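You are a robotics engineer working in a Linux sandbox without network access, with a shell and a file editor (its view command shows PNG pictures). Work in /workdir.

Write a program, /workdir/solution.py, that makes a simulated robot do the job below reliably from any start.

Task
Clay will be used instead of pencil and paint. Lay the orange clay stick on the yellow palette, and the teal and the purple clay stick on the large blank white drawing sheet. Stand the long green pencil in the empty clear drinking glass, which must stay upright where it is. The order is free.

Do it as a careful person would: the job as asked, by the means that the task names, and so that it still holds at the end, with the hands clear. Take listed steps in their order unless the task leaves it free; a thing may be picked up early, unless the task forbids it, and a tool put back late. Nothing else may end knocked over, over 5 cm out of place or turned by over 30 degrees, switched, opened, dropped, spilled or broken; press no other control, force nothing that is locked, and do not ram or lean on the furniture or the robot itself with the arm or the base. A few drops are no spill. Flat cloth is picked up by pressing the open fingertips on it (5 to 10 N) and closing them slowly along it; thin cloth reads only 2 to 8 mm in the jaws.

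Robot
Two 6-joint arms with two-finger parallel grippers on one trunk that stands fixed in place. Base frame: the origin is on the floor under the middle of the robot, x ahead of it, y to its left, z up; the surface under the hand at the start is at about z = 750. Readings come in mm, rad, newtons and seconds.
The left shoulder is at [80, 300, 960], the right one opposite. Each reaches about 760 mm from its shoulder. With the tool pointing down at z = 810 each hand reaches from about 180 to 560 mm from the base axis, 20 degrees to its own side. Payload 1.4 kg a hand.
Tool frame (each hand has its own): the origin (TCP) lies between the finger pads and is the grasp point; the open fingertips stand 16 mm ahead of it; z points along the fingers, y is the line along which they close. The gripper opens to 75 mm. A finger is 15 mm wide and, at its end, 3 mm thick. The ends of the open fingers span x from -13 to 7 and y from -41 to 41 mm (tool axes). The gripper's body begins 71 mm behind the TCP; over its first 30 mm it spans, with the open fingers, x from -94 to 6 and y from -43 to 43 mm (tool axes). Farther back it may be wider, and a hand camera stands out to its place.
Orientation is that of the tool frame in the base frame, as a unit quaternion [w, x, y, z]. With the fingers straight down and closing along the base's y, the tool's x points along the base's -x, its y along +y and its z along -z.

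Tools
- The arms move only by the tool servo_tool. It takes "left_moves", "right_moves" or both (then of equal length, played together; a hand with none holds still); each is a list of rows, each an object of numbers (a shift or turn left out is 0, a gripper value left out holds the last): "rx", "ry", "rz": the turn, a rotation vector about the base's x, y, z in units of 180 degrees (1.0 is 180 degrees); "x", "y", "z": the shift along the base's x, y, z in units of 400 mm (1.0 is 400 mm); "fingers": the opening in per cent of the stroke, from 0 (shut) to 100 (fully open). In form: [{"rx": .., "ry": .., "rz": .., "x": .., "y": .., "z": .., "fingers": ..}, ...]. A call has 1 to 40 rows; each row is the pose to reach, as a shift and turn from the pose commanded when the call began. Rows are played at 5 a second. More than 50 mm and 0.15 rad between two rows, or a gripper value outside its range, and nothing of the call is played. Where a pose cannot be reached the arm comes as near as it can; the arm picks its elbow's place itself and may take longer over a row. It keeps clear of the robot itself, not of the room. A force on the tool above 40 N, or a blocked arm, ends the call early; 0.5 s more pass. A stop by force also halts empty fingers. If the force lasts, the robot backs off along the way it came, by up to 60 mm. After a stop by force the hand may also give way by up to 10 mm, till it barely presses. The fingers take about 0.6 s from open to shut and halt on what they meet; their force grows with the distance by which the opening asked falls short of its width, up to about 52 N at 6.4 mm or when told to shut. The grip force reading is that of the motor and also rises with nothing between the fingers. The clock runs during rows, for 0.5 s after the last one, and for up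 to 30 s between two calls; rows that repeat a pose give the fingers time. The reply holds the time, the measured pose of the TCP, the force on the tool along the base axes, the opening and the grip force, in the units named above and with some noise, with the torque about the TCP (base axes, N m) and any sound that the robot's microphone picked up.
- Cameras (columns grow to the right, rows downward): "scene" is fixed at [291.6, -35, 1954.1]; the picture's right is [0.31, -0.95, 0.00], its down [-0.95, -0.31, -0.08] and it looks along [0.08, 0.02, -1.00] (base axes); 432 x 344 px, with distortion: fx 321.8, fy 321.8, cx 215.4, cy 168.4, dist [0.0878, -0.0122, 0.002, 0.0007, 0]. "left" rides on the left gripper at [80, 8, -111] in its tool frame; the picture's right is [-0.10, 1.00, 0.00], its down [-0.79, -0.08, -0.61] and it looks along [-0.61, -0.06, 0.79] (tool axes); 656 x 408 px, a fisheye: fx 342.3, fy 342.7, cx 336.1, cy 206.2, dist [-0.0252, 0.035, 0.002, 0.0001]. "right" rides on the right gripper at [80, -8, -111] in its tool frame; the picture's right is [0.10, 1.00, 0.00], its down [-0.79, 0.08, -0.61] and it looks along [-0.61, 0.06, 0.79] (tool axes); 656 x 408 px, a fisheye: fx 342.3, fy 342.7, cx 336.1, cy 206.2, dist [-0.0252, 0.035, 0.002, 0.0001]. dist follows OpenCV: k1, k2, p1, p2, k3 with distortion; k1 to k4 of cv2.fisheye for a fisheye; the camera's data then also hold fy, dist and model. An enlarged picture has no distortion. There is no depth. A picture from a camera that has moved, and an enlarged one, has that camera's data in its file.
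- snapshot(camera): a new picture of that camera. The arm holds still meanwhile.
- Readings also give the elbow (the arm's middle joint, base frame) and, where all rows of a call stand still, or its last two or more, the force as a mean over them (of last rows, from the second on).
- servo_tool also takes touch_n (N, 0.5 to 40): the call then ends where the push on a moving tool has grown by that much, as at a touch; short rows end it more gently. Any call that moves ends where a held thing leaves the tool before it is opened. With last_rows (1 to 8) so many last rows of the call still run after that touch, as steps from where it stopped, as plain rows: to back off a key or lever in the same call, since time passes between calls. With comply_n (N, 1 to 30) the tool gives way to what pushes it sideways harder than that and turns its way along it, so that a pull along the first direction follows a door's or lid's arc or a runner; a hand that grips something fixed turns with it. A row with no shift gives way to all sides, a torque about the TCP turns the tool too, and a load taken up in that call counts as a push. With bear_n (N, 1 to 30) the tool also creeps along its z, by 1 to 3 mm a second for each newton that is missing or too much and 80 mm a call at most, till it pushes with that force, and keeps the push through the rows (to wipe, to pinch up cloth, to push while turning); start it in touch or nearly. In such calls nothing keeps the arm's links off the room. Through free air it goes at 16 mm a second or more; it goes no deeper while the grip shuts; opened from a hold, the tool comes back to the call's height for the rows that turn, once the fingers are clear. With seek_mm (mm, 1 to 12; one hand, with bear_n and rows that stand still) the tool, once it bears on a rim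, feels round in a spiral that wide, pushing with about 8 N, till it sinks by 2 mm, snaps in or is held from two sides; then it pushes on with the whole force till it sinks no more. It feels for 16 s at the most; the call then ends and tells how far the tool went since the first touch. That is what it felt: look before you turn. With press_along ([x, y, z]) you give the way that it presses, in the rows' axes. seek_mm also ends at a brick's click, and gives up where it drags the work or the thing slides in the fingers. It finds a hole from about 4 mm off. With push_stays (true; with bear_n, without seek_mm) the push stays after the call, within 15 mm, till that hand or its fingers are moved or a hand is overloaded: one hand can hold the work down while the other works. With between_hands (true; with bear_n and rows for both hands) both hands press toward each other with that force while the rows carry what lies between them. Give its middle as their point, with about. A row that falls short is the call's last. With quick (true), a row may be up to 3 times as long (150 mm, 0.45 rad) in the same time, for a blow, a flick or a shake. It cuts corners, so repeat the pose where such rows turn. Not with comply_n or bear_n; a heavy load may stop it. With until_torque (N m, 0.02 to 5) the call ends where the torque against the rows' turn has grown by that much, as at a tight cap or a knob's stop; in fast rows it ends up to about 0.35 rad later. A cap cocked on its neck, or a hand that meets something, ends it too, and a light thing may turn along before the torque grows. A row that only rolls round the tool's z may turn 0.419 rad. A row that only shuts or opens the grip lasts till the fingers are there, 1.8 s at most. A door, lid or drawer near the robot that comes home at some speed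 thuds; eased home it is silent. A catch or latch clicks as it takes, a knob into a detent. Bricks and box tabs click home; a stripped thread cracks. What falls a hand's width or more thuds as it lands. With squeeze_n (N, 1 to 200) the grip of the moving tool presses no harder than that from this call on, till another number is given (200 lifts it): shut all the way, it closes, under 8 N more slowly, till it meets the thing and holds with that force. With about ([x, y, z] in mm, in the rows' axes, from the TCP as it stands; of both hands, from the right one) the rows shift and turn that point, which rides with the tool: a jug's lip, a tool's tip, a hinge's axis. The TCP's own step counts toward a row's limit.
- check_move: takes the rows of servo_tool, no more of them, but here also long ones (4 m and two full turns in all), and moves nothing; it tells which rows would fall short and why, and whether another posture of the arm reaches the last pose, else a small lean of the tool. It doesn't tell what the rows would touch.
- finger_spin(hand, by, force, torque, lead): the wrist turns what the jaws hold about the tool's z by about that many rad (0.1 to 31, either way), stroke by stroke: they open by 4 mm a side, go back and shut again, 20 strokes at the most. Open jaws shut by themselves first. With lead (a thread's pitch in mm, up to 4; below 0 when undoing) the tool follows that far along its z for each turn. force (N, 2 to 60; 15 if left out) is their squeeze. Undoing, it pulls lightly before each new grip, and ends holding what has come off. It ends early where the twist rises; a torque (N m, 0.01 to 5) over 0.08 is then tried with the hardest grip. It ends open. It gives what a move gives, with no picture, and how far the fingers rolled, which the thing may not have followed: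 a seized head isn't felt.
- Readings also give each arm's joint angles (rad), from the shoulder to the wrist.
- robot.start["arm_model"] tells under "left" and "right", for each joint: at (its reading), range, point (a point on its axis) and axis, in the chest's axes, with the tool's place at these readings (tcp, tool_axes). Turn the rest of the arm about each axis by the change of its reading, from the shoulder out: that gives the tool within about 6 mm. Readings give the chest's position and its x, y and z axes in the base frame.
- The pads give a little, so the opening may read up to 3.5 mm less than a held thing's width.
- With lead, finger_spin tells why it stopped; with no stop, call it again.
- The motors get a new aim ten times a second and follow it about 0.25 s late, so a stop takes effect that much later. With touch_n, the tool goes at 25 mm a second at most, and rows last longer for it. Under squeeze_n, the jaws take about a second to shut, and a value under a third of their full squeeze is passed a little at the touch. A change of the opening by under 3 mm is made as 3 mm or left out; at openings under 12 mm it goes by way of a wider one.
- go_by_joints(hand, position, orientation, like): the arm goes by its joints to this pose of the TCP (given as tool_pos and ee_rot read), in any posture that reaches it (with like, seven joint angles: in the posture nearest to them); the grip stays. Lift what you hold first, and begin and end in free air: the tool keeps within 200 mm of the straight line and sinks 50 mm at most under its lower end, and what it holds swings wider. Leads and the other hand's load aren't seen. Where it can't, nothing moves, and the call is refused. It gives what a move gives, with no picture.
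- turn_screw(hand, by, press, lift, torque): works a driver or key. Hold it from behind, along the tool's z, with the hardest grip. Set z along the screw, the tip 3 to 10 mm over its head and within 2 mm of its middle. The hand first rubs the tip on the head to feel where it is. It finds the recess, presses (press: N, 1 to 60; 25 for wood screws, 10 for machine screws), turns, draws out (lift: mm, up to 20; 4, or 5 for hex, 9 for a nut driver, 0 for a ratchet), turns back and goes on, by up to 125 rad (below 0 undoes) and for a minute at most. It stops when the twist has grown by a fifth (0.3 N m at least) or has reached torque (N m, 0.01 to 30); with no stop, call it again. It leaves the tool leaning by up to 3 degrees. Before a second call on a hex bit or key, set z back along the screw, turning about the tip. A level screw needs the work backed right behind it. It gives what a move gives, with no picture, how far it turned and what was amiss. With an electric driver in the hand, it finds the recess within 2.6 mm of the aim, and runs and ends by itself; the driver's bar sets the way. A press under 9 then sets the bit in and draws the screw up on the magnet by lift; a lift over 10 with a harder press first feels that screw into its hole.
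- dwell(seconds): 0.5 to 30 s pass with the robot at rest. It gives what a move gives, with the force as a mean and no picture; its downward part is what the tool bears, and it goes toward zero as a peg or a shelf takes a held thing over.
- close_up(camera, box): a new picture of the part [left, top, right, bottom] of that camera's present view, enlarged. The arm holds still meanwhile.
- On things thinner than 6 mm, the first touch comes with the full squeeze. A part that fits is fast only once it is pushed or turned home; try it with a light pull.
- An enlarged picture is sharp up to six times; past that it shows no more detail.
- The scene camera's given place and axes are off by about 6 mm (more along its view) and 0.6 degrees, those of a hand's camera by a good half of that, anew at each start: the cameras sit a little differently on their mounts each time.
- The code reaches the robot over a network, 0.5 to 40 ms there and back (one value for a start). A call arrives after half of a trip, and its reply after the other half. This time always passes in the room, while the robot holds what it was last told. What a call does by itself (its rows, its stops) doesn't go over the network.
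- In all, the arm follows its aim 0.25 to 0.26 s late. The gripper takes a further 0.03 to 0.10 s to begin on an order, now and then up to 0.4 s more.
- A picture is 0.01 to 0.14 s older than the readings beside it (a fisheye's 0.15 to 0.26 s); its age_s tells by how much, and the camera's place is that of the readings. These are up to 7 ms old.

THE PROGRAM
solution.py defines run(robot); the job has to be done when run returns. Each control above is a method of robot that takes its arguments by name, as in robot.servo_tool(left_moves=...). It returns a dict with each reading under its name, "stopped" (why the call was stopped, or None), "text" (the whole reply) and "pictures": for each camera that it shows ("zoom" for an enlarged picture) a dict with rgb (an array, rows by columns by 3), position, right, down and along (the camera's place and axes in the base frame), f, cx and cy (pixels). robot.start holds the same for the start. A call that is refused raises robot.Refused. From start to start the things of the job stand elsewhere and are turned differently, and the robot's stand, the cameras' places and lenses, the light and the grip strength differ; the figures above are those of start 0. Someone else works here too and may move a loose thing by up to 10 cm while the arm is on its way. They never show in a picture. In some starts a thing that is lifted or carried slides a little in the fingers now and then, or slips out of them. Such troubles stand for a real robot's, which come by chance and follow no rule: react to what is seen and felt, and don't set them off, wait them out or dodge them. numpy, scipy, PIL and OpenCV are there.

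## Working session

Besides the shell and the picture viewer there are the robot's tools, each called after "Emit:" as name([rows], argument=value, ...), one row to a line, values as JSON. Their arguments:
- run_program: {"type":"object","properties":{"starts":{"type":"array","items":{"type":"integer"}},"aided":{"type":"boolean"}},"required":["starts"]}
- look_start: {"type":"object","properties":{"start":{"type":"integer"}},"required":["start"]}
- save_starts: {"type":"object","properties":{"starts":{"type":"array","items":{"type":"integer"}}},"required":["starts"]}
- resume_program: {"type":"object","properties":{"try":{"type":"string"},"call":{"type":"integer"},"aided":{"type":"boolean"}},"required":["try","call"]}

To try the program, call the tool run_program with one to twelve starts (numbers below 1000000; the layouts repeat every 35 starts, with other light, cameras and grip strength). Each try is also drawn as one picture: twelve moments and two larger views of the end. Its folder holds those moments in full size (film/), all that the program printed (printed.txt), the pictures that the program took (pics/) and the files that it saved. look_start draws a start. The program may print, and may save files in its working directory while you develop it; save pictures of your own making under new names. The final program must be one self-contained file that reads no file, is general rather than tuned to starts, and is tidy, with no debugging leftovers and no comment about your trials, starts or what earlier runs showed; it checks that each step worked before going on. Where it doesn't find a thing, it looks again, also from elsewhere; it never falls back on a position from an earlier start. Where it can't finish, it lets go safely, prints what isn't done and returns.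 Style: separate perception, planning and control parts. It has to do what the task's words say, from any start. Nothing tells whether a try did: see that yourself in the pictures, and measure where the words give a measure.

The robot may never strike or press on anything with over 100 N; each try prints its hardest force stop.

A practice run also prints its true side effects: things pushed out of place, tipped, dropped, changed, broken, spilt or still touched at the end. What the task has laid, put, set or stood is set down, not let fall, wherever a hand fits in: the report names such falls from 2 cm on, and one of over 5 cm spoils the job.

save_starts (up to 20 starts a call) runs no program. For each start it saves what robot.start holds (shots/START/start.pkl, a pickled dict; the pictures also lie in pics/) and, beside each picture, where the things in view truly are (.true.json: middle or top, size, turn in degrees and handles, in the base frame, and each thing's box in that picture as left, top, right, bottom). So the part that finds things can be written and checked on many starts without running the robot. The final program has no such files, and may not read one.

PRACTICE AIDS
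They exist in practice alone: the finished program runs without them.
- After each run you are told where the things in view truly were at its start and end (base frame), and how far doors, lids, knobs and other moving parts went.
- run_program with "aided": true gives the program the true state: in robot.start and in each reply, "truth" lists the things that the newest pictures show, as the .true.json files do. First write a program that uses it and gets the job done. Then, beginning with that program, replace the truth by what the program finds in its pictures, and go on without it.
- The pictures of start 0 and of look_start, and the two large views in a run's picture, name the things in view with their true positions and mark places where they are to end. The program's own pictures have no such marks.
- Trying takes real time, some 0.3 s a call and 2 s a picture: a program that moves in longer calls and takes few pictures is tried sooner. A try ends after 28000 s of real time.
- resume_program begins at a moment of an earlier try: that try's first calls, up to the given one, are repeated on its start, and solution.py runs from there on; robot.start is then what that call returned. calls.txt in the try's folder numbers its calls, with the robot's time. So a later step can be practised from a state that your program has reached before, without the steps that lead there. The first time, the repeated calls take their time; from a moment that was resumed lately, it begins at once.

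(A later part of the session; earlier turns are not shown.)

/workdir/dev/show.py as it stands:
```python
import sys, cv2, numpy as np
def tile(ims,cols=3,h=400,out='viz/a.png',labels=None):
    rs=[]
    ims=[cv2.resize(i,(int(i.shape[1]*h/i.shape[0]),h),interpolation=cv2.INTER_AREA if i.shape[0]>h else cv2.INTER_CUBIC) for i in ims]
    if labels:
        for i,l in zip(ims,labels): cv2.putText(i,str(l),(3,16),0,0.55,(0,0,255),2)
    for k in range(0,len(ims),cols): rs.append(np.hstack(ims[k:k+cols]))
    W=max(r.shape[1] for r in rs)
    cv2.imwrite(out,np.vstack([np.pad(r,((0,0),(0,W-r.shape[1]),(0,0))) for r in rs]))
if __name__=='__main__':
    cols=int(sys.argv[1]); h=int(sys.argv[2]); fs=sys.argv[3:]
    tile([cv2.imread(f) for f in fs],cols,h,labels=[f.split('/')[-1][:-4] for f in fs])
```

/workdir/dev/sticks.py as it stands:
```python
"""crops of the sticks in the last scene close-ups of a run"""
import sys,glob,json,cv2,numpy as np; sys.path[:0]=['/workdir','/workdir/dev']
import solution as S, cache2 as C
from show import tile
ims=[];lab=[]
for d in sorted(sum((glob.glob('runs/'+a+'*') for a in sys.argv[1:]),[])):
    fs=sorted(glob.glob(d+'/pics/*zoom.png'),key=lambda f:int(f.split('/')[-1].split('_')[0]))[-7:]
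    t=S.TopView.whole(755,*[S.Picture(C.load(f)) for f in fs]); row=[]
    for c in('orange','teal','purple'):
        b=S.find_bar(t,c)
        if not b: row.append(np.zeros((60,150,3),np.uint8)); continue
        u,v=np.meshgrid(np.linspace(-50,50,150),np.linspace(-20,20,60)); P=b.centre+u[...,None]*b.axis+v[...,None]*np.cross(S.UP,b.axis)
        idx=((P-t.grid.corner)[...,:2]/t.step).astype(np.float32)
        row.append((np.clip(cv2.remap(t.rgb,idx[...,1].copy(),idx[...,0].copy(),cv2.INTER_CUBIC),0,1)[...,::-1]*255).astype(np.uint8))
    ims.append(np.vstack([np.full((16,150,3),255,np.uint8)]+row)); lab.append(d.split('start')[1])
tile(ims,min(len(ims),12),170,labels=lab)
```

Emit:
run_program(starts=[359488,317595,47746,688109,435305,282462,301054,253490,973199,474242,418526,645539])

```text
start 359488: the program ran to its end; ended at 226 s after 212 calls; force stops 0; side effects: none; picture: runs/035_start359488/film.png
truly, at the start (base frame, mm): clay stick middle [474.0, -205.0, 755.0]; paint palette middle [310.0, -369.0, 756.0], turned -130.0 degrees; clay stick middle [587.0, 21.0, 755.0]; drawing sheet middle [410.0, 99.0, 750.0], its own corners [[585.0, 147.0, 750.0], [423.0, 281.0, 750.0], [234.0, 52.0, 750.0], [396.0, -82.0, 750.0]], 100% lying open; clay stick middle [516.0, 276.0, 755.0]; pencil middle [460.0, -35.0, 753.0], turned 40.0 degrees; water glass middle [629.0, -127.0, 816.0], turned 35.0 degrees; mobile phone middle [305.0, -153.0, 754.0], turned 142.0 degrees; phone power button middle [273.0, -174.0, 754.0], slid to -0.0 (shut 0.0, open 1.0); water jug middle [589.0, -405.0, 815.0], turned 175.0 degrees; phone volume button middle [250.0, -155.0, 754.0], slid to -0.0 (shut 0.0, open 1.0); paint box middle [700.0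, -269.0, 758.0], turned 47.0 degrees; modelling clay box middle [717.0, 231.0, 760.0], turned 140.0 degrees; clay tray middle [717.0, 230.0, 754.0], slid to -0.0 (shut 0.0, open 150.0); pale paper sheet middle [757.0, 141.0, 750.0], its own corners [[935.0, 105.0, 750.0], [850.0, 297.0, 750.0], [579.0, 176.0, 750.0], [664.0, -16.0, 750.0]], 100% lying open; clay box flap middle [778.0, 180.0, 759.0], turned to 0.0 degrees (shut 0.0, open 170.0)
truly, at the end (base frame, mm): clay stick middle [285.0, -360.0, 767.0]; paint palette middle [306.0, -369.0, 756.0], turned -129.0 degrees; clay stick middle [413.0, 101.0, 755.0]; drawing sheet middle [414.0, 103.0, 750.0], its own corners [[591.0, 147.0, 750.0], [432.0, 284.0, 750.0], [238.0, 59.0, 750.0], [397.0, -78.0, 750.0]], 100% lying open; clay stick middle [469.0, 160.0, 755.0]; pencil middle [617.0, -116.0, 848.0], turned 137.0 degrees; water glass middle [629.0, -127.0, 816.0], turned 35.0 degrees; mobile phone middle [305.0, -153.0, 754.0], turned 142.0 degrees; water jug middle [589.0, -405.0, 815.0], turned 175.0 degrees
truly, parts that move: phone power button slides from 0 (shut) to 1 (open) mm: -0 at the start, -0 to -0 on the way, -0 at the end; phone volume button slides from 0 (shut) to 1 (open) mm: -0 at the start, -0 to -0 on the way, -0 at the end; clay tray slides from 0 (shut) to 150 (open) mm: -0 at the start, -0 to -0 on the way, -0 at the end; clay box flap turns from 0 (shut) to 170 (open) degrees: 0 at the start, 0 to 0 on the way, 0 at the end

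start 317595: the program ran to its end; ended at 243 s after 205 calls; force stops 0; side effects: none; picture: runs/035_start317595/film.png
truly, at the start (base frame, mm): clay stick middle [474.0, -205.0, 755.0]; paint palette middle [273.0, -347.0, 756.0], turned -113.0 degrees; clay stick middle [587.0, 21.0, 755.0]; drawing sheet middle [410.0, 99.0, 750.0], its own corners [[585.0, 147.0, 750.0], [423.0, 281.0, 750.0], [234.0, 52.0, 750.0], [396.0, -82.0, 750.0]], 100% lying open; clay stick middle [516.0, 276.0, 755.0]; pencil middle [528.0, -87.0, 753.0], turned 51.0 degrees; water glass middle [561.0, -202.0, 816.0], turned 160.0 degrees; mobile phone middle [305.0, -153.0, 754.0], turned 142.0 degrees; water jug middle [589.0, -405.0, 815.0], turned 175.0 degrees; phone power button middle [273.0, -174.0, 754.0], slid to -0.0 (shut 0.0, open 1.0); phone volume button middle [250.0, -155.0, 754.0], slid to -0.0 (shut 0.0, open 1.0); paint box middle [700.0, -269.0, 758.0], turned 47.0 degrees; modelling clay box middle [717.0, 231.0, 760.0], turned 140.0 degrees; clay tray middle [717.0, 230.0, 754.0], slid to -0.0 (shut 0.0, open 150.0); pale paper sheet middle [757.0, 141.0, 750.0], its own corners [[935.0, 105.0, 750.0], [850.0, 297.0, 750.0], [579.0, 176.0, 750.0], [664.0, -16.0, 750.0]], 100% lying open; clay box flap middle [778.0, 180.0, 759.0], turned to 0.0 degrees (shut 0.0, open 170.0)
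truly, at the end (base frame, mm): clay stick middle [277.0, -349.0, 767.0]; paint palette middle [273.0, -347.0, 756.0], turned -113.0 degrees; clay stick middle [420.0, 103.0, 755.0]; drawing sheet middle [423.0, 108.0, 750.0], its own corners [[600.0, 148.0, 750.0], [443.0, 288.0, 750.0], [245.0, 67.0, 750.0], [402.0, -73.0, 750.0]], 100% lying open; clay stick middle [464.0, 163.0, 755.0]; pencil middle [569.0, -188.0, 847.0], turned -106.0 degrees; water glass middle [561.0, -202.0, 816.0], turned 160.0 degrees; mobile phone middle [305.0, -153.0, 754.0], turned 142.0 degrees; water jug middle [589.0, -405.0, 815.0], turned 175.0 degrees
truly, parts that move: phone power button slides from 0 (shut) to 1 (open) mm: -0 at the start, -0 to -0 on the way, -0 at the end; phone volume button slides from 0 (shut) to 1 (open) mm: -0 at the start, -0 to -0 on the way, -0 at the end; clay tray slides from 0 (shut) to 150 (open) mm: -0 at the start, -0 to -0 on the way, -0 at the end; clay box flap turns from 0 (shut) to 170 (open) degrees: 0 at the start, 0 to 0 on the way, 0 at the end

start 47746: the program ran to its end; ended at 229 s after 222 calls; force stops 0; side effects: none; picture: runs/035_start47746/film.png
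truly, at the start (base frame, mm): clay stick middle [474.0, -205.0, 755.0]; paint palette middle [294.0, -322.0, 756.0], turned 116.0 degrees; clay stick middle [587.0, 21.0, 755.0]; drawing sheet middle [410.0, 99.0, 750.0], its own corners [[585.0, 147.0, 750.0], [423.0, 281.0, 750.0], [234.0, 52.0, 750.0], [396.0, -82.0, 750.0]], 100% lying open; clay stick middle [516.0, 276.0, 755.0]; pencil middle [515.0, -83.0, 753.0], turned -130.0 degrees; water glass middle [550.0, -161.0, 816.0], turned 1.0 degrees; mobile phone middle [305.0, -153.0, 754.0], turned 142.0 degrees; water jug middle [589.0, -405.0, 815.0], turned 175.0 degrees; phone power button middle [273.0, -174.0, 754.0], slid to -0.0 (shut 0.0, open 1.0); phone volume button middle [250.0, -155.0, 754.0], slid to -0.0 (shut 0.0, open 1.0); paint box middle [700.0, -269.0, 758.0], turned 47.0 degrees; modelling clay box middle [717.0, 231.0, 760.0], turned 140.0 degrees; clay tray middle [717.0, 230.0, 754.0], slid to -0.0 (shut 0.0, open 150.0); pale paper sheet middle [757.0, 141.0, 750.0], its own corners [[935.0, 105.0, 750.0], [850.0, 297.0, 750.0], [579.0, 176.0, 750.0], [664.0, -16.0, 750.0]], 100% lying open; clay box flap middle [778.0, 180.0, 759.0], turned to 0.0 degrees (shut 0.0, open 170.0)
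truly, at the end (base frame, mm): clay stick middle [294.0, -316.0, 767.0]; paint palette middle [294.0, -322.0, 756.0], turned 116.0 degrees; clay stick middle [416.0, 100.0, 755.0]; drawing sheet middle [416.0, 103.0, 750.0], its own corners [[593.0, 144.0, 750.0], [436.0, 283.0, 750.0], [239.0, 61.0, 750.0], [396.0, -78.0, 750.0]], 100% lying open; clay stick middle [459.0, 157.0, 755.0]; pencil middle [559.0, -145.0, 849.0], turned 67.0 degrees; water glass middle [550.0, -161.0, 816.0], turned 1.0 degrees; phone volume button middle [250.0, -155.0, 754.0], slid to -0.0 (shut 0.0, open 1.0); mobile phone middle [305.0, -153.0, 754.0], turned 142.0 degrees; water jug middle [589.0, -405.0, 815.0], turned 175.0 degrees
truly, parts that move: phone power button slides from 0 (shut) to 1 (open) mm: -0 at the start, -0 to -0 on the way, -0 at the end; phone volume button slides from 0 (shut) to 1 (open) mm: -0 at the start, -0 to -0 on the way, -0 at the end; clay tray slides from 0 (shut) to 150 (open) mm: -0 at the start, -0 to -0 on the way, -0 at the end; clay box flap turns from 0 (shut) to 170 (open) degrees: 0 at the start, 0 to 0 on the way, 0 at the end

start 688109: the program ran to its end; ended at 221 s after 204 calls; force stops 0; side effects: none; picture: runs/035_start688109/film.png
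truly, at the start (base frame, mm): clay stick middle [509.0, -170.0, 755.0]; paint palette middle [370.0, -309.0, 756.0], turned -119.0 degrees; clay stick middle [622.0, 57.0, 755.0]; drawing sheet middle [445.0, 135.0, 750.0], its own corners [[621.0, 182.0, 750.0], [459.0, 316.0, 750.0], [270.0, 87.0, 750.0], [431.0, -47.0, 750.0]], 100% lying open; clay stick middle [552.0, 311.0, 755.0]; pencil middle [494.0, -59.0, 753.0], turned -145.0 degrees; water glass middle [604.0, -85.0, 816.0], turned 78.0 degrees; phone power button middle [309.0, -138.0, 754.0], slid to -0.0 (shut 0.0, open 1.0); mobile phone middle [340.0, -118.0, 754.0], turned 142.0 degrees; water jug middle [624.0, -370.0, 815.0], turned 175.0 degrees; phone volume button middle [285.0, -120.0, 754.0], slid to -0.0 (shut 0.0, open 1.0); paint box middle [736.0, -234.0, 758.0], turned 47.0 degrees; modelling clay box middle [752.0, 266.0, 760.0], turned 140.0 degrees; clay tray middle [752.0, 266.0, 754.0], slid to -0.0 (shut 0.0, open 150.0); pale paper sheet middle [792.0, 176.0, 750.0], its own corners [[971.0, 140.0, 750.0], [885.0, 332.0, 750.0], [614.0, 212.0, 750.0], [699.0, 20.0, 750.0]], 100% lying open; clay box flap middle [813.0, 215.0, 759.0], turned to 0.0 degrees (shut 0.0, open 170.0)
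truly, at the end (base frame, mm): clay stick middle [373.0, -286.0, 767.0]; paint palette middle [371.0, -306.0, 756.0], turned -119.0 degrees; clay stick middle [437.0, 109.0, 755.0]; drawing sheet middle [441.0, 124.0, 750.0], its own corners [[612.0, 186.0, 750.0], [440.0, 306.0, 750.0], [270.0, 62.0, 750.0], [442.0, -58.0, 750.0]], 100% lying open; clay stick middle [474.0, 192.0, 755.0]; pencil middle [618.0, -94.0, 848.0], turned -39.0 degrees; water glass middle [604.0, -85.0, 816.0], turned 78.0 degrees; mobile phone middle [340.0, -118.0, 754.0], turned 142.0 degrees; water jug middle [624.0, -370.0, 815.0], turned 175.0 degrees; jar candle middle [-166.0, -583.0, 979.0], turned 135.0 degrees
truly, parts that move: phone power button slides from 0 (shut) to 1 (open) mm: -0 at the start, -0 to -0 on the way, -0 at the end; phone volume button slides from 0 (shut) to 1 (open) mm: -0 at the start, -0 to -0 on the way, -0 at the end; clay tray slides from 0 (shut) to 150 (open) mm: -0 at the start, -0 to -0 on the way, -0 at the end; clay box flap turns from 0 (shut) to 170 (open) degrees: 0 at the start, 0 to 0 on the way, 0 at the end

start 435305: the program ran to its end; ended at 231 s after 235 calls; force stops 0; side effects: none; picture: runs/035_start435305/film.png
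truly, at the start (base frame, mm): clay stick middle [509.0, -170.0, 755.0]; paint palette middle [337.0, -311.0, 756.0], turned 30.0 degrees; clay stick middle [622.0, 57.0, 755.0]; drawing sheet middle [445.0, 135.0, 750.0], its own corners [[621.0, 182.0, 750.0], [459.0, 316.0, 750.0], [270.0, 87.0, 750.0], [431.0, -47.0, 750.0]], 100% lying open; clay stick middle [552.0, 311.0, 755.0]; pencil middle [532.0, -21.0, 753.0], turned 61.0 degrees; water glass middle [595.0, -160.0, 816.0], turned -164.0 degrees; phone power button middle [309.0, -138.0, 754.0], slid to -0.0 (shut 0.0, open 1.0); mobile phone middle [340.0, -118.0, 754.0], turned 142.0 degrees; water jug middle [624.0, -370.0, 815.0], turned 175.0 degrees; phone volume button middle [285.0, -120.0, 754.0], slid to -0.0 (shut 0.0, open 1.0); modelling clay box middle [752.0, 266.0, 760.0], turned 140.0 degrees; paint box middle [736.0, -234.0, 758.0], turned 47.0 degrees; clay tray middle [752.0, 266.0, 754.0], slid to -0.0 (shut 0.0, open 150.0); pale paper sheet middle [792.0, 176.0, 750.0], its own corners [[971.0, 140.0, 750.0], [885.0, 332.0, 750.0], [614.0, 212.0, 750.0], [699.0, 20.0, 750.0]], 100% lying open; clay box flap middle [813.0, 215.0, 759.0], turned to 0.0 degrees (shut 0.0, open 170.0)
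truly, at the end (base frame, mm): clay stick middle [325.0, -326.0, 767.0]; paint palette middle [338.0, -311.0, 756.0], turned 30.0 degrees; clay stick middle [450.0, 136.0, 755.0]; drawing sheet middle [456.0, 142.0, 750.0], its own corners [[632.0, 186.0, 751.0], [473.0, 323.0, 750.0], [279.0, 98.0, 750.0], [439.0, -39.0, 750.0]], 100% lying open; clay stick middle [504.0, 201.0, 755.0]; pencil middle [587.0, -170.0, 846.0], turned 47.0 degrees; water glass middle [595.0, -160.0, 816.0], turned -164.0 degrees; mobile phone middle [340.0, -118.0, 754.0], turned 142.0 degrees
truly, parts that move: phone power button slides from 0 (shut) to 1 (open) mm: -0 at the start, -0 to -0 on the way, -0 at the end; phone volume button slides from 0 (shut) to 1 (open) mm: -0 at the start, -0 to -0 on the way, -0 at the end; clay tray slides from 0 (shut) to 150 (open) mm: -0 at the start, -0 to -0 on the way, -0 at the end; clay box flap turns from 0 (shut) to 170 (open) degrees: 0 at the start, 0 to 0 on the way, 0 at the end

start 282462: the program ran to its end; ended at 211 s after 200 calls; force stops 0; side effects: none; picture: runs/035_start282462/film.png
truly, at the start (base frame, mm): clay stick middle [439.0, -241.0, 755.0]; paint palette middle [330.0, -350.0, 756.0], turned -57.0 degrees; clay stick middle [552.0, -14.0, 755.0]; drawing sheet middle [374.0, 64.0, 750.0], its own corners [[550.0, 112.0, 750.0], [388.0, 245.0, 750.0], [199.0, 16.0, 750.0], [361.0, -117.0, 750.0]], 100% lying open; clay stick middle [481.0, 240.0, 755.0]; pencil middle [431.0, -131.0, 753.0], turned -140.0 degrees; water glass middle [547.0, -247.0, 816.0], turned 154.0 degrees; water jug middle [554.0, -440.0, 815.0], turned 175.0 degrees; mobile phone middle [269.0,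 -189.0, 754.0], turned 142.0 degrees; phone power button middle [238.0, -209.0, 754.0], slid to -0.0 (shut 0.0, open 1.0); phone volume button middle [215.0, -190.0, 754.0], slid to -0.0 (shut 0.0, open 1.0); paint box middle [665.0, -304.0, 758.0], turned 47.0 degrees; modelling clay box middle [681.0, 195.0, 760.0], turned 140.0 degrees; clay box flap middle [743.0, 144.0, 759.0], turned to 0.0 degrees (shut 0.0, open 170.0); pale paper sheet middle [722.0, 105.0, 750.0], its own corners [[900.0, 70.0, 750.0], [815.0, 262.0, 750.0], [543.0, 141.0, 750.0], [629.0, -51.0, 750.0]], 100% lying open; art brush middle [767.0, -329.0, 755.0], turned 47.0 degrees
truly, at the end (base frame, mm): clay stick middle [304.0, -341.0, 767.0]; paint palette middle [331.0, -351.0, 756.0], turned -57.0 degrees; clay stick middle [369.0, 63.0, 755.0]; drawing sheet middle [369.0, 56.0, 750.0], its own corners [[542.0, 111.0, 750.0], [374.0, 238.0, 750.0], [195.0, 1.0, 750.0], [363.0, -125.0, 750.0]], 100% lying open; clay stick middle [418.0, 120.0, 755.0]; pencil middle [530.0, -247.0, 848.0], turned -2.0 degrees; water glass middle [547.0, -247.0, 816.0], turned 154.0 degrees; phone volume button middle [215.0, -190.0, 754.0], slid to -0.0 (shut 0.0, open 1.0); mobile phone middle [269.0, -189.0, 754.0], turned 142.0 degrees; water jug middle [554.0, -440.0, 815.0], turned 175.0 degrees
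truly, parts that move: phone power button slides from 0 (shut) to 1 (open) mm: -0 at the start, -0 to -0 on the way, -0 at the end; phone volume button slides from 0 (shut) to 1 (open) mm: -0 at the start, -0 to -0 on the way, -0 at the end; clay box flap turns from 0 (shut) to 170 (open) degrees: 0 at the start, 0 to 0 on the way, 0 at the end; clay tray slides from 0 (shut) to 150 (open) mm: -0 at the start, -0 to -0 on the way, -0 at the end

start 301054: the program ran to its end; ended at 231 s after 221 calls; force stops 0; side effects: none; picture: runs/035_start301054/film.png
truly, at the start (base frame, mm): clay stick middle [474.0, -276.0, 755.0]; paint palette middle [278.0, -407.0, 756.0], turned -135.0 degrees; clay stick middle [587.0, -50.0, 755.0]; drawing sheet middle [410.0, 29.0, 750.0], its own corners [[585.0, 76.0, 750.0], [423.0, 210.0, 750.0], [234.0, -19.0, 750.0], [396.0, -153.0, 750.0]], 100% lying open; clay stick middle [516.0, 205.0, 755.0]; pencil middle [452.0, -136.0, 753.0], turned -134.0 degrees; water glass middle [584.0, -156.0, 816.0], turned -42.0 degrees; mobile phone middle [305.0, -224.0, 754.0], turned 142.0 degrees; phone power button middle [273.0, -244.0, 754.0], slid to -0.0 (shut 0.0, open 1.0); phone volume button middle [250.0, -226.0, 754.0], slid to -0.0 (shut 0.0, open 1.0); water jug middle [589.0, -476.0, 815.0], turned 175.0 degrees; paint box middle [700.0, -340.0, 758.0], turned 47.0 degrees; modelling clay box middle [717.0, 160.0, 760.0], turned 140.0 degrees; clay tray middle [717.0, 160.0, 754.0], slid to -0.0 (shut 0.0, open 150.0); art brush middle [803.0, -364.0, 755.0], turned 47.0 degrees; clay box flap middle [778.0, 109.0, 759.0], turned to 0.0 degrees (shut 0.0, open 170.0)
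truly, at the end (base frame, mm): clay stick middle [275.0, -389.0, 767.0]; paint palette middle [278.0, -407.0, 756.0], turned -135.0 degrees; clay stick middle [417.0, 38.0, 755.0]; drawing sheet middle [410.0, 21.0, 750.0], its own corners [[584.0, 74.0, 750.0], [418.0, 203.0, 750.0], [236.0, -31.0, 750.0], [402.0, -160.0, 750.0]], 100% lying open; clay stick middle [454.0, 85.0, 755.0]; pencil middle [577.0, -166.0, 846.0], turned -125.0 degrees; water glass middle [584.0, -156.0, 816.0], turned -42.0 degrees; phone volume button middle [250.0, -226.0, 754.0], slid to -0.0 (shut 0.0, open 1.0); mobile phone middle [305.0, -224.0, 754.0], turned 142.0 degrees; water jug middle [589.0, -476.0, 815.0], turned 175.0 degrees
truly, parts that move: phone power button slides from 0 (shut) to 1 (open) mm: -0 at the start, -0 to -0 on the way, -0 at the end; phone volume button slides from 0 (shut) to 1 (open) mm: -0 at the start, -0 to -0 on the way, -0 at the end; clay tray slides from 0 (shut) to 150 (open) mm: -0 at the start, -0 to -0 on the way, -0 at the end; clay box flap turns from 0 (shut) to 170 (open) degrees: 0 at the start, 0 to 0 on the way, 0 at the end

start 253490: the program ran to its end; ended at 220 s after 212 calls; force stops 0; side effects: none; picture: runs/035_start253490/film.png
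truly, at the start (base frame, mm): clay stick middle [509.0, -170.0, 755.0]; paint palette middle [325.0, -295.0, 756.0], turned 74.0 degrees; clay stick middle [622.0, 57.0, 755.0]; drawing sheet middle [445.0, 135.0, 750.0], its own corners [[621.0, 182.0, 750.0], [459.0, 316.0, 750.0], [270.0, 87.0, 750.0], [431.0, -47.0, 750.0]], 100% lying open; clay stick middle [552.0, 311.0, 755.0]; pencil middle [534.0, -16.0, 753.0], turned -163.0 degrees; water glass middle [624.0, -94.0, 816.0], turned -34.0 degrees; phone power button middle [309.0, -138.0, 754.0], slid to -0.0 (shut 0.0, open 1.0); mobile phone middle [340.0, -118.0, 754.0], turned 142.0 degrees; water jug middle [624.0, -370.0, 815.0], turned 175.0 degrees; phone volume button middle [285.0, -120.0, 754.0], slid to -0.0 (shut 0.0, open 1.0); modelling clay box middle [752.0, 266.0, 760.0], turned 140.0 degrees; paint box middle [736.0, -234.0, 758.0], turned 47.0 degrees; clay tray middle [752.0, 266.0, 754.0], slid to -0.0 (shut 0.0, open 150.0); pale paper sheet middle [792.0, 176.0, 750.0], its own corners [[971.0, 140.0, 750.0], [885.0, 332.0, 750.0], [614.0, 212.0, 750.0], [699.0, 20.0, 750.0]], 100% lying open; clay box flap middle [813.0, 215.0, 759.0], turned to 0.0 degrees (shut 0.0, open 170.0)
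truly, at the end (base frame, mm): clay stick middle [342.0, -298.0, 767.0]; paint palette middle [322.0, -294.0, 756.0], turned 74.0 degrees; clay stick middle [438.0, 113.0, 755.0]; drawing sheet middle [457.0, 137.0, 750.0], its own corners [[632.0, 185.0, 751.0], [471.0, 319.0, 750.0], [281.0, 90.0, 750.0], [443.0, -44.0, 750.0]], 100% lying open; clay stick middle [502.0, 194.0, 755.0]; pencil middle [612.0, -84.0, 848.0], turned 149.0 degrees; water glass middle [624.0, -94.0, 816.0], turned -34.0 degrees; mobile phone middle [340.0, -118.0, 754.0], turned 142.0 degrees
truly, parts that move: phone power button slides from 0 (shut) to 1 (open) mm: -0 at the start, -0 to -0 on the way, -0 at the end; phone volume button slides from 0 (shut) to 1 (open) mm: -0 at the start, -0 to -0 on the way, -0 at the end; clay tray slides from 0 (shut) to 150 (open) mm: -0 at the start, -0 to -0 on the way, -0 at the end; clay box flap turns from 0 (shut) to 170 (open) degrees: 0 at the start, 0 to 0 on the way, 0 at the end

start 973199: the program ran to its end; ended at 222 s after 200 calls; force stops 0; side effects: none; picture: runs/035_start973199/film.png
truly, at the start (base frame, mm): clay stick middle [480.0, 240.0, 755.0]; paint palette middle [445.0, -2.0, 756.0], turned 17.0 degrees; clay stick middle [400.0, 480.0, 755.0]; drawing sheet middle [219.0, 410.0, 750.0], its own corners [[310.0, 568.0, 750.0], [101.0, 548.0, 750.0], [129.0, 252.0, 750.0], [338.0, 272.0, 750.0]], 100% lying open; clay stick middle [170.0, 610.0, 755.0]; pencil middle [412.0, 310.0, 753.0], turned 92.0 degrees; water glass middle [558.0, 369.0, 816.0], turned -27.0 degrees; mobile phone middle [324.0, 157.0, 754.0], turned -173.0 degrees; phone power button middle [316.0,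 121.0, 754.0], slid to -0.0 (shut 0.0, open 1.0); sketch book middle [430.0, -542.0, 959.0], turned 92.0 degrees; sketch book middle [460.0, -548.0, 941.0], turned 90.0 degrees; jar candle middle [295.0, -530.0, 979.0], turned 180.0 degrees; sea shell middle [185.0, -525.0, 946.0], turned 98.0 degrees; water jug middle [703.0, 180.0, 815.0], turned -140.0 degrees; paint box middle [685.0, 355.0, 758.0], turned 92.0 degrees; paper sheet middle [516.0, 629.0, 751.0], its own corners [[635.0, 767.0, 750.0], [425.0, 787.0, 751.0], [399.0, 491.0, 755.0], [607.0, 471.0, 750.0]], 100% lying open
truly, at the end (base frame, mm): clay stick middle [448.0, -1.0, 767.0]; paint palette middle [442.0, -3.0, 756.0], turned 17.0 degrees; clay stick middle [256.0, 380.0, 755.0]; drawing sheet middle [217.0, 406.0, 750.0], its own corners [[314.0, 560.0, 750.0], [104.0, 548.0, 750.0], [120.0, 252.0, 750.0], [330.0, 263.0, 750.0]], 100% lying open; clay stick middle [230.0, 475.0, 755.0]; pencil middle [543.0, 365.0, 848.0], turned -164.0 degrees; water glass middle [558.0, 369.0, 816.0], turned -27.0 degrees; mobile phone middle [324.0, 157.0, 754.0], turned -173.0 degrees; sea shell middle [185.0, -525.0, 946.0], turned 98.0 degrees; jar candle middle [295.0, -530.0, 979.0], turned 180.0 degrees; sketch book middle [430.0, -542.0, 959.0], turned 92.0 degrees; sketch book middle [460.0, -548.0, 941.0], turned 90.0 degrees
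truly, parts that move: phone power button slides from 0 (shut) to 1 (open) mm: -0 at the start, -0 to -0 on the way, -0 at the end; clay tray slides from 0 (shut) to 150 (open) mm: -0 at the start, -0 to -0 on the way, -0 at the end; clay box flap turns from 0 (shut) to 170 (open) degrees: 0 at the start, 0 to 0 on the way, 0 at the end

start 474242: the program ran to its end; ended at 209 s after 199 calls; force stops 0; side effects: none; picture: runs/035_start474242/film.png
truly, at the start (base frame, mm): clay stick middle [474.0, -205.0, 755.0]; paint palette middle [314.0, -339.0, 756.0], turned -105.0 degrees; clay stick middle [587.0, 21.0, 755.0]; drawing sheet middle [410.0, 99.0, 750.0], its own corners [[585.0, 147.0, 750.0], [423.0, 281.0, 750.0], [234.0, 52.0, 750.0], [396.0, -82.0, 750.0]], 100% lying open; clay stick middle [516.0, 276.0, 755.0]; pencil middle [500.0, -70.0, 753.0], turned 4.0 degrees; water glass middle [566.0, -213.0, 816.0], turned -120.0 degrees; mobile phone middle [305.0, -153.0, 754.0], turned 142.0 degrees; water jug middle [589.0, -405.0, 815.0], turned 175.0 degrees; phone power button middle [273.0, -174.0, 754.0], slid to -0.0 (shut 0.0, open 1.0); phone volume button middle [250.0, -155.0, 754.0], slid to -0.0 (shut 0.0, open 1.0); paint box middle [700.0, -269.0, 758.0], turned 47.0 degrees; modelling clay box middle [717.0, 231.0, 760.0], turned 140.0 degrees; clay tray middle [717.0, 230.0, 754.0], slid to -0.0 (shut 0.0, open 150.0); pale paper sheet middle [757.0, 141.0, 750.0], its own corners [[935.0, 105.0, 750.0], [850.0, 297.0, 750.0], [579.0, 176.0, 750.0], [664.0, -16.0, 750.0]], 100% lying open; clay box flap middle [778.0, 180.0, 759.0], turned to 0.0 degrees (shut 0.0, open 170.0)
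truly, at the end (base frame, mm): clay stick middle [298.0, -332.0, 767.0]; paint palette middle [314.0, -339.0, 756.0], turned -105.0 degrees; clay stick middle [404.0, 90.0, 755.0]; drawing sheet middle [413.0, 96.0, 750.0], its own corners [[585.0, 157.0, 750.0], [414.0, 278.0, 750.0], [242.0, 36.0, 750.0], [413.0, -86.0, 750.0]], 100% lying open; clay stick middle [455.0, 148.0, 755.0]; pencil middle [575.0, -199.0, 847.0], turned -107.0 degrees; water glass middle [566.0, -213.0, 816.0], turned -120.0 degrees; mobile phone middle [305.0, -153.0, 754.0], turned 142.0 degrees
truly, parts that move: phone power button slides from 0 (shut) to 1 (open) mm: -0 at the start, -0 to -0 on the way, -0 at the end; phone volume button slides from 0 (shut) to 1 (open) mm: -0 at the start, -0 to -0 on the way, -0 at the end; clay tray slides from 0 (shut) to 150 (open) mm: -0 at the start, -0 to -0 on the way, -0 at the end; clay box flap turns from 0 (shut) to 170 (open) degrees: 0 at the start, 0 to 0 on the way, 0 at the end

start 418526: the program ran to its end; ended at 253 s after 226 calls; force stops 0; side effects: none; picture: runs/035_start418526/film.png
truly, at the start (base frame, mm): clay stick middle [439.0, -241.0, 755.0]; paint palette middle [295.0, -391.0, 756.0], turned 114.0 degrees; clay stick middle [552.0, -14.0, 755.0]; drawing sheet middle [374.0, 64.0, 750.0], its own corners [[550.0, 112.0, 750.0], [388.0, 245.0, 750.0], [199.0, 16.0, 750.0], [361.0, -117.0, 750.0]], 100% lying open; clay stick middle [481.0, 240.0, 755.0]; pencil middle [446.0, -87.0, 753.0], turned 39.0 degrees; water glass middle [492.0, -161.0, 816.0], turned 32.0 degrees; water jug middle [554.0, -440.0, 815.0], turned 175.0 degrees; mobile phone middle [269.0, -189.0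, 754.0], turned 142.0 degrees; phone power button middle [238.0, -209.0, 754.0], slid to -0.0 (shut 0.0, open 1.0); phone volume button middle [215.0, -190.0, 754.0], slid to -0.0 (shut 0.0, open 1.0); paint box middle [665.0, -304.0, 758.0], turned 47.0 degrees; modelling clay box middle [681.0, 195.0, 760.0], turned 140.0 degrees; clay tray middle [682.0, 195.0, 754.0], slid to -0.0 (shut 0.0, open 150.0); clay box flap middle [743.0, 144.0, 759.0], turned to 0.0 degrees (shut 0.0, open 170.0); pale paper sheet middle [722.0, 105.0, 750.0], its own corners [[900.0, 70.0, 750.0], [815.0, 262.0, 750.0], [543.0, 141.0, 750.0], [629.0, -51.0, 750.0]], 100% lying open
truly, at the end (base frame, mm): clay stick middle [297.0, -394.0, 767.0]; paint palette middle [295.0, -391.0, 756.0], turned 114.0 degrees; clay stick middle [379.0, 61.0, 755.0]; drawing sheet middle [375.0, 65.0, 750.0], its own corners [[549.0, 119.0, 750.0], [382.0, 247.0, 750.0], [202.0, 11.0, 750.0], [369.0, -117.0, 750.0]], 100% lying open; clay stick middle [409.0, 121.0, 755.0]; pencil middle [504.0, -148.0, 848.0], turned -134.0 degrees; water glass middle [492.0, -161.0, 816.0], turned 32.0 degrees; mobile phone middle [269.0, -189.0, 754.0], turned 142.0 degrees
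truly, parts that move: phone power button slides from 0 (shut) to 1 (open) mm: -0 at the start, -0 to -0 on the way, -0 at the end; phone volume button slides from 0 (shut) to 1 (open) mm: -0 at the start, -0 to -0 on the way, -0 at the end; clay tray slides from 0 (shut) to 150 (open) mm: -0 at the start, -0 to -0 on the way, -0 at the end; clay box flap turns from 0 (shut) to 170 (open) degrees: 0 at the start, 0 to 0 on the way, 0 at the end

start 645539: the program ran to its end; ended at 274 s after 243 calls; force stops 0; side effects: none; picture: runs/035_start645539/film.png
truly, at the start (base frame, mm): clay stick middle [480.0, 240.0, 755.0]; paint palette middle [428.0, -21.0, 756.0], turned 1.0 degrees; clay stick middle [400.0, 480.0, 755.0]; drawing sheet middle [219.0, 410.0, 750.0], its own corners [[310.0, 568.0, 750.0], [101.0, 548.0, 750.0], [129.0, 252.0, 750.0], [338.0, 272.0, 750.0]], 100% lying open; clay stick middle [170.0, 610.0, 755.0]; pencil middle [488.0, 273.0, 753.0], turned 0.0 degrees; water glass middle [455.0, 406.0, 816.0], turned 97.0 degrees; mobile phone middle [324.0, 157.0, 754.0], turned -173.0 degrees; phone power button middle [316.0, 121.0, 754.0], slid to -0.0 (shut 0.0, open 1.0); phone volume button middle [286.0, 117.0, 754.0], slid to -0.0 (shut 0.0, open 1.0); sketch book middle [430.0, -542.0, 959.0], turned 92.0 degrees; sketch book middle [460.0, -548.0, 941.0], turned 90.0 degrees; water jug middle [703.0, 180.0, 815.0], turned -140.0 degrees; paint box middle [685.0, 355.0, 758.0], turned 92.0 degrees; paper sheet middle [516.0, 629.0, 751.0], its own corners [[635.0, 767.0, 750.0], [425.0, 787.0, 751.0], [399.0, 491.0, 755.0], [607.0, 471.0, 750.0]], 100% lying open; paper sheet middle [580.0, 605.0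, 750.0], its own corners [[704.0, 738.0, 750.0], [496.0, 767.0, 751.0], [455.0, 473.0, 750.0], [663.0, 444.0, 750.0]], 100% lying open
truly, at the end (base frame, mm): clay stick middle [441.0, -15.0, 767.0]; paint palette middle [428.0, -21.0, 756.0], turned 1.0 degrees; clay stick middle [270.0, 386.0, 755.0]; drawing sheet middle [219.0, 413.0, 750.0], its own corners [[307.0, 572.0, 750.0], [99.0, 550.0, 750.0], [130.0, 255.0, 750.0], [339.0, 277.0, 750.0]], 100% lying open; clay stick middle [199.0, 496.0, 755.0]; pencil middle [467.0, 415.0, 847.0], turned -152.0 degrees; water glass middle [455.0, 406.0, 816.0], turned 97.0 degrees; mobile phone middle [324.0, 157.0, 754.0], turned -173.0 degrees; sea shell middle [185.0, -525.0, 946.0], turned 98.0 degrees; sketch book middle [430.0, -542.0, 959.0], turned 92.0 degrees; sketch book middle [460.0, -548.0, 941.0], turned 90.0 degrees; small painting middle [20.0, -617.0, 1014.0], turned 180.0 degrees
truly, parts that move: phone power button slides from 0 (shut) to 1 (open) mm: -0 at the start, -0 to -0 on the way, -0 at the end; phone volume button slides from 0 (shut) to 1 (open) mm: -0 at the start, -0 to -0 on the way, -0 at the end; clay tray slides from 0 (shut) to 150 (open) mm: -0 at the start, -0 to -0 on the way, -0 at the end; clay box flap turns from 0 (shut) to 170 (open) degrees: 0 at the start, 0 to 0 on the way, 0 at the end
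```

```bash
cd /workdir; cmp solution.py /tmp/solution_035.py && echo same; for d in runs/035_*; do cmp -s $d/solution.py solution.py && s=same || s=DIFF; echo "$d $s: $(cat $d/printed.txt 2>/dev/null | tr '\n' '|')"; done; cat dev/ends.py; python dev/sticks.py 035 && cp viz/a.png viz/sticks035.png; python dev/ends.py 035; ls -la viz/a.png
```

```text
same
runs/035_start253490 same: 
runs/035_start282462 same: 
runs/035_start301054 same: 
runs/035_start317595 same: 
runs/035_start359488 same: 
runs/035_start418526 same: 
runs/035_start435305 same: 
runs/035_start474242 same: 
runs/035_start47746 same: 
runs/035_start645539 same: 
runs/035_start688109 same: 
runs/035_start973199 same: 
import sys,glob
from PIL import Image,ImageDraw
ds=sorted(glob.glob('runs/'+sys.argv[1]+'*')); ims=[]
for d in ds:
    f=sorted(glob.glob(d+'/film/*'))
    im=Image.open(d+'/film.png').convert('RGB'); W,H=im.size
    im=im.crop((W*3//4+30,400,W-30,600)).resize((390,300),Image.LANCZOS)
    ImageDraw.Draw(im).text((4,4),d[5:],fill=(255,0,0)); ims.append(im)
c=4; out=Image.new('RGB',(390*c,300*((len(ims)+c-1)//c)))
for i,im in enumerate(ims): out.paste(im,(390*(i%c),300*(i//c)))
out.save('viz/a.png')
-rw-r--r-- 1 agent agent 1452398 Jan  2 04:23 viz/a.png
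```

View /workdir/viz/a.png

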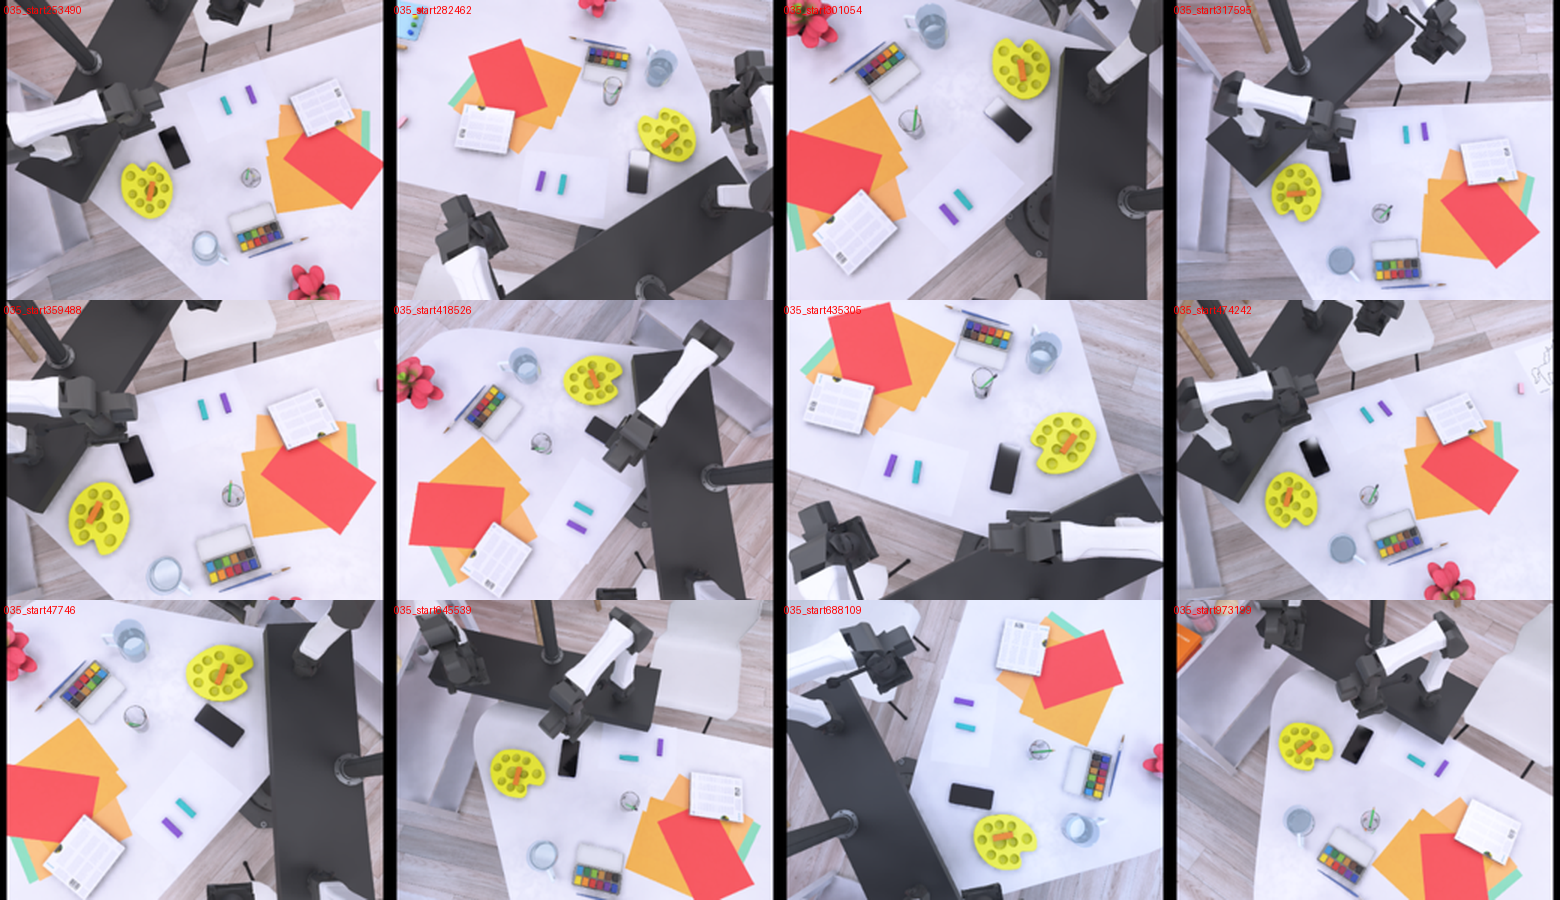

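View /workdir/viz/sticks035.png

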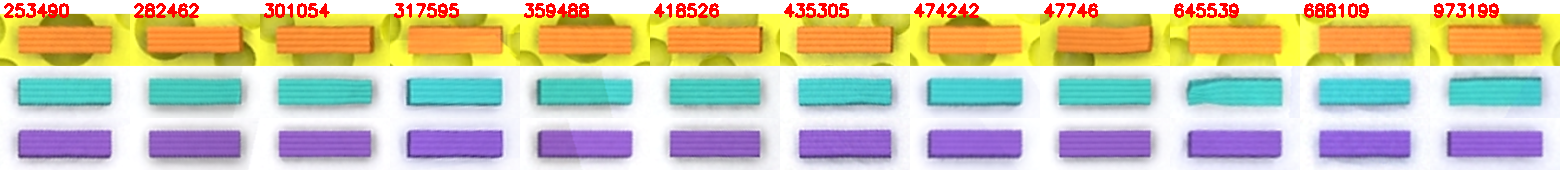

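```bash
cd /workdir && cmp solution.py /tmp/solution_035.py && echo "final build in place"; grep -nE "^(import|from) " solution.py; echo "-- file access / truth / debug:"; grep -nE "\bopen\(|pickle|imwrite|imread|np\.(save|load)|truth|aided|TODO|debug|start ?[0-9]|trial" solution.py; echo "-- prints:"; grep -n "print(" solution.py; python -B -c "import solution; print(callable(solution.run))"
```

```text
final build in place
5:from collections import Counter
6:from dataclasses import dataclass, field, replace
7:from itertools import product
9:import cv2
10:import numpy as np
11:from scipy import ndimage
12:from scipy.optimize import least_squares
13:from scipy.spatial.transform import Rotation, Slerp
-- file access / truth / debug:
-- prints:
1885:                print(f"Looking again: {trouble}.")
1897:                print(f"Could not clear away: {trouble}.")
1899:            print(f"Not done: the {NAMES[colour]} has not been seen at the {GOALS[colour]}.")
True
```

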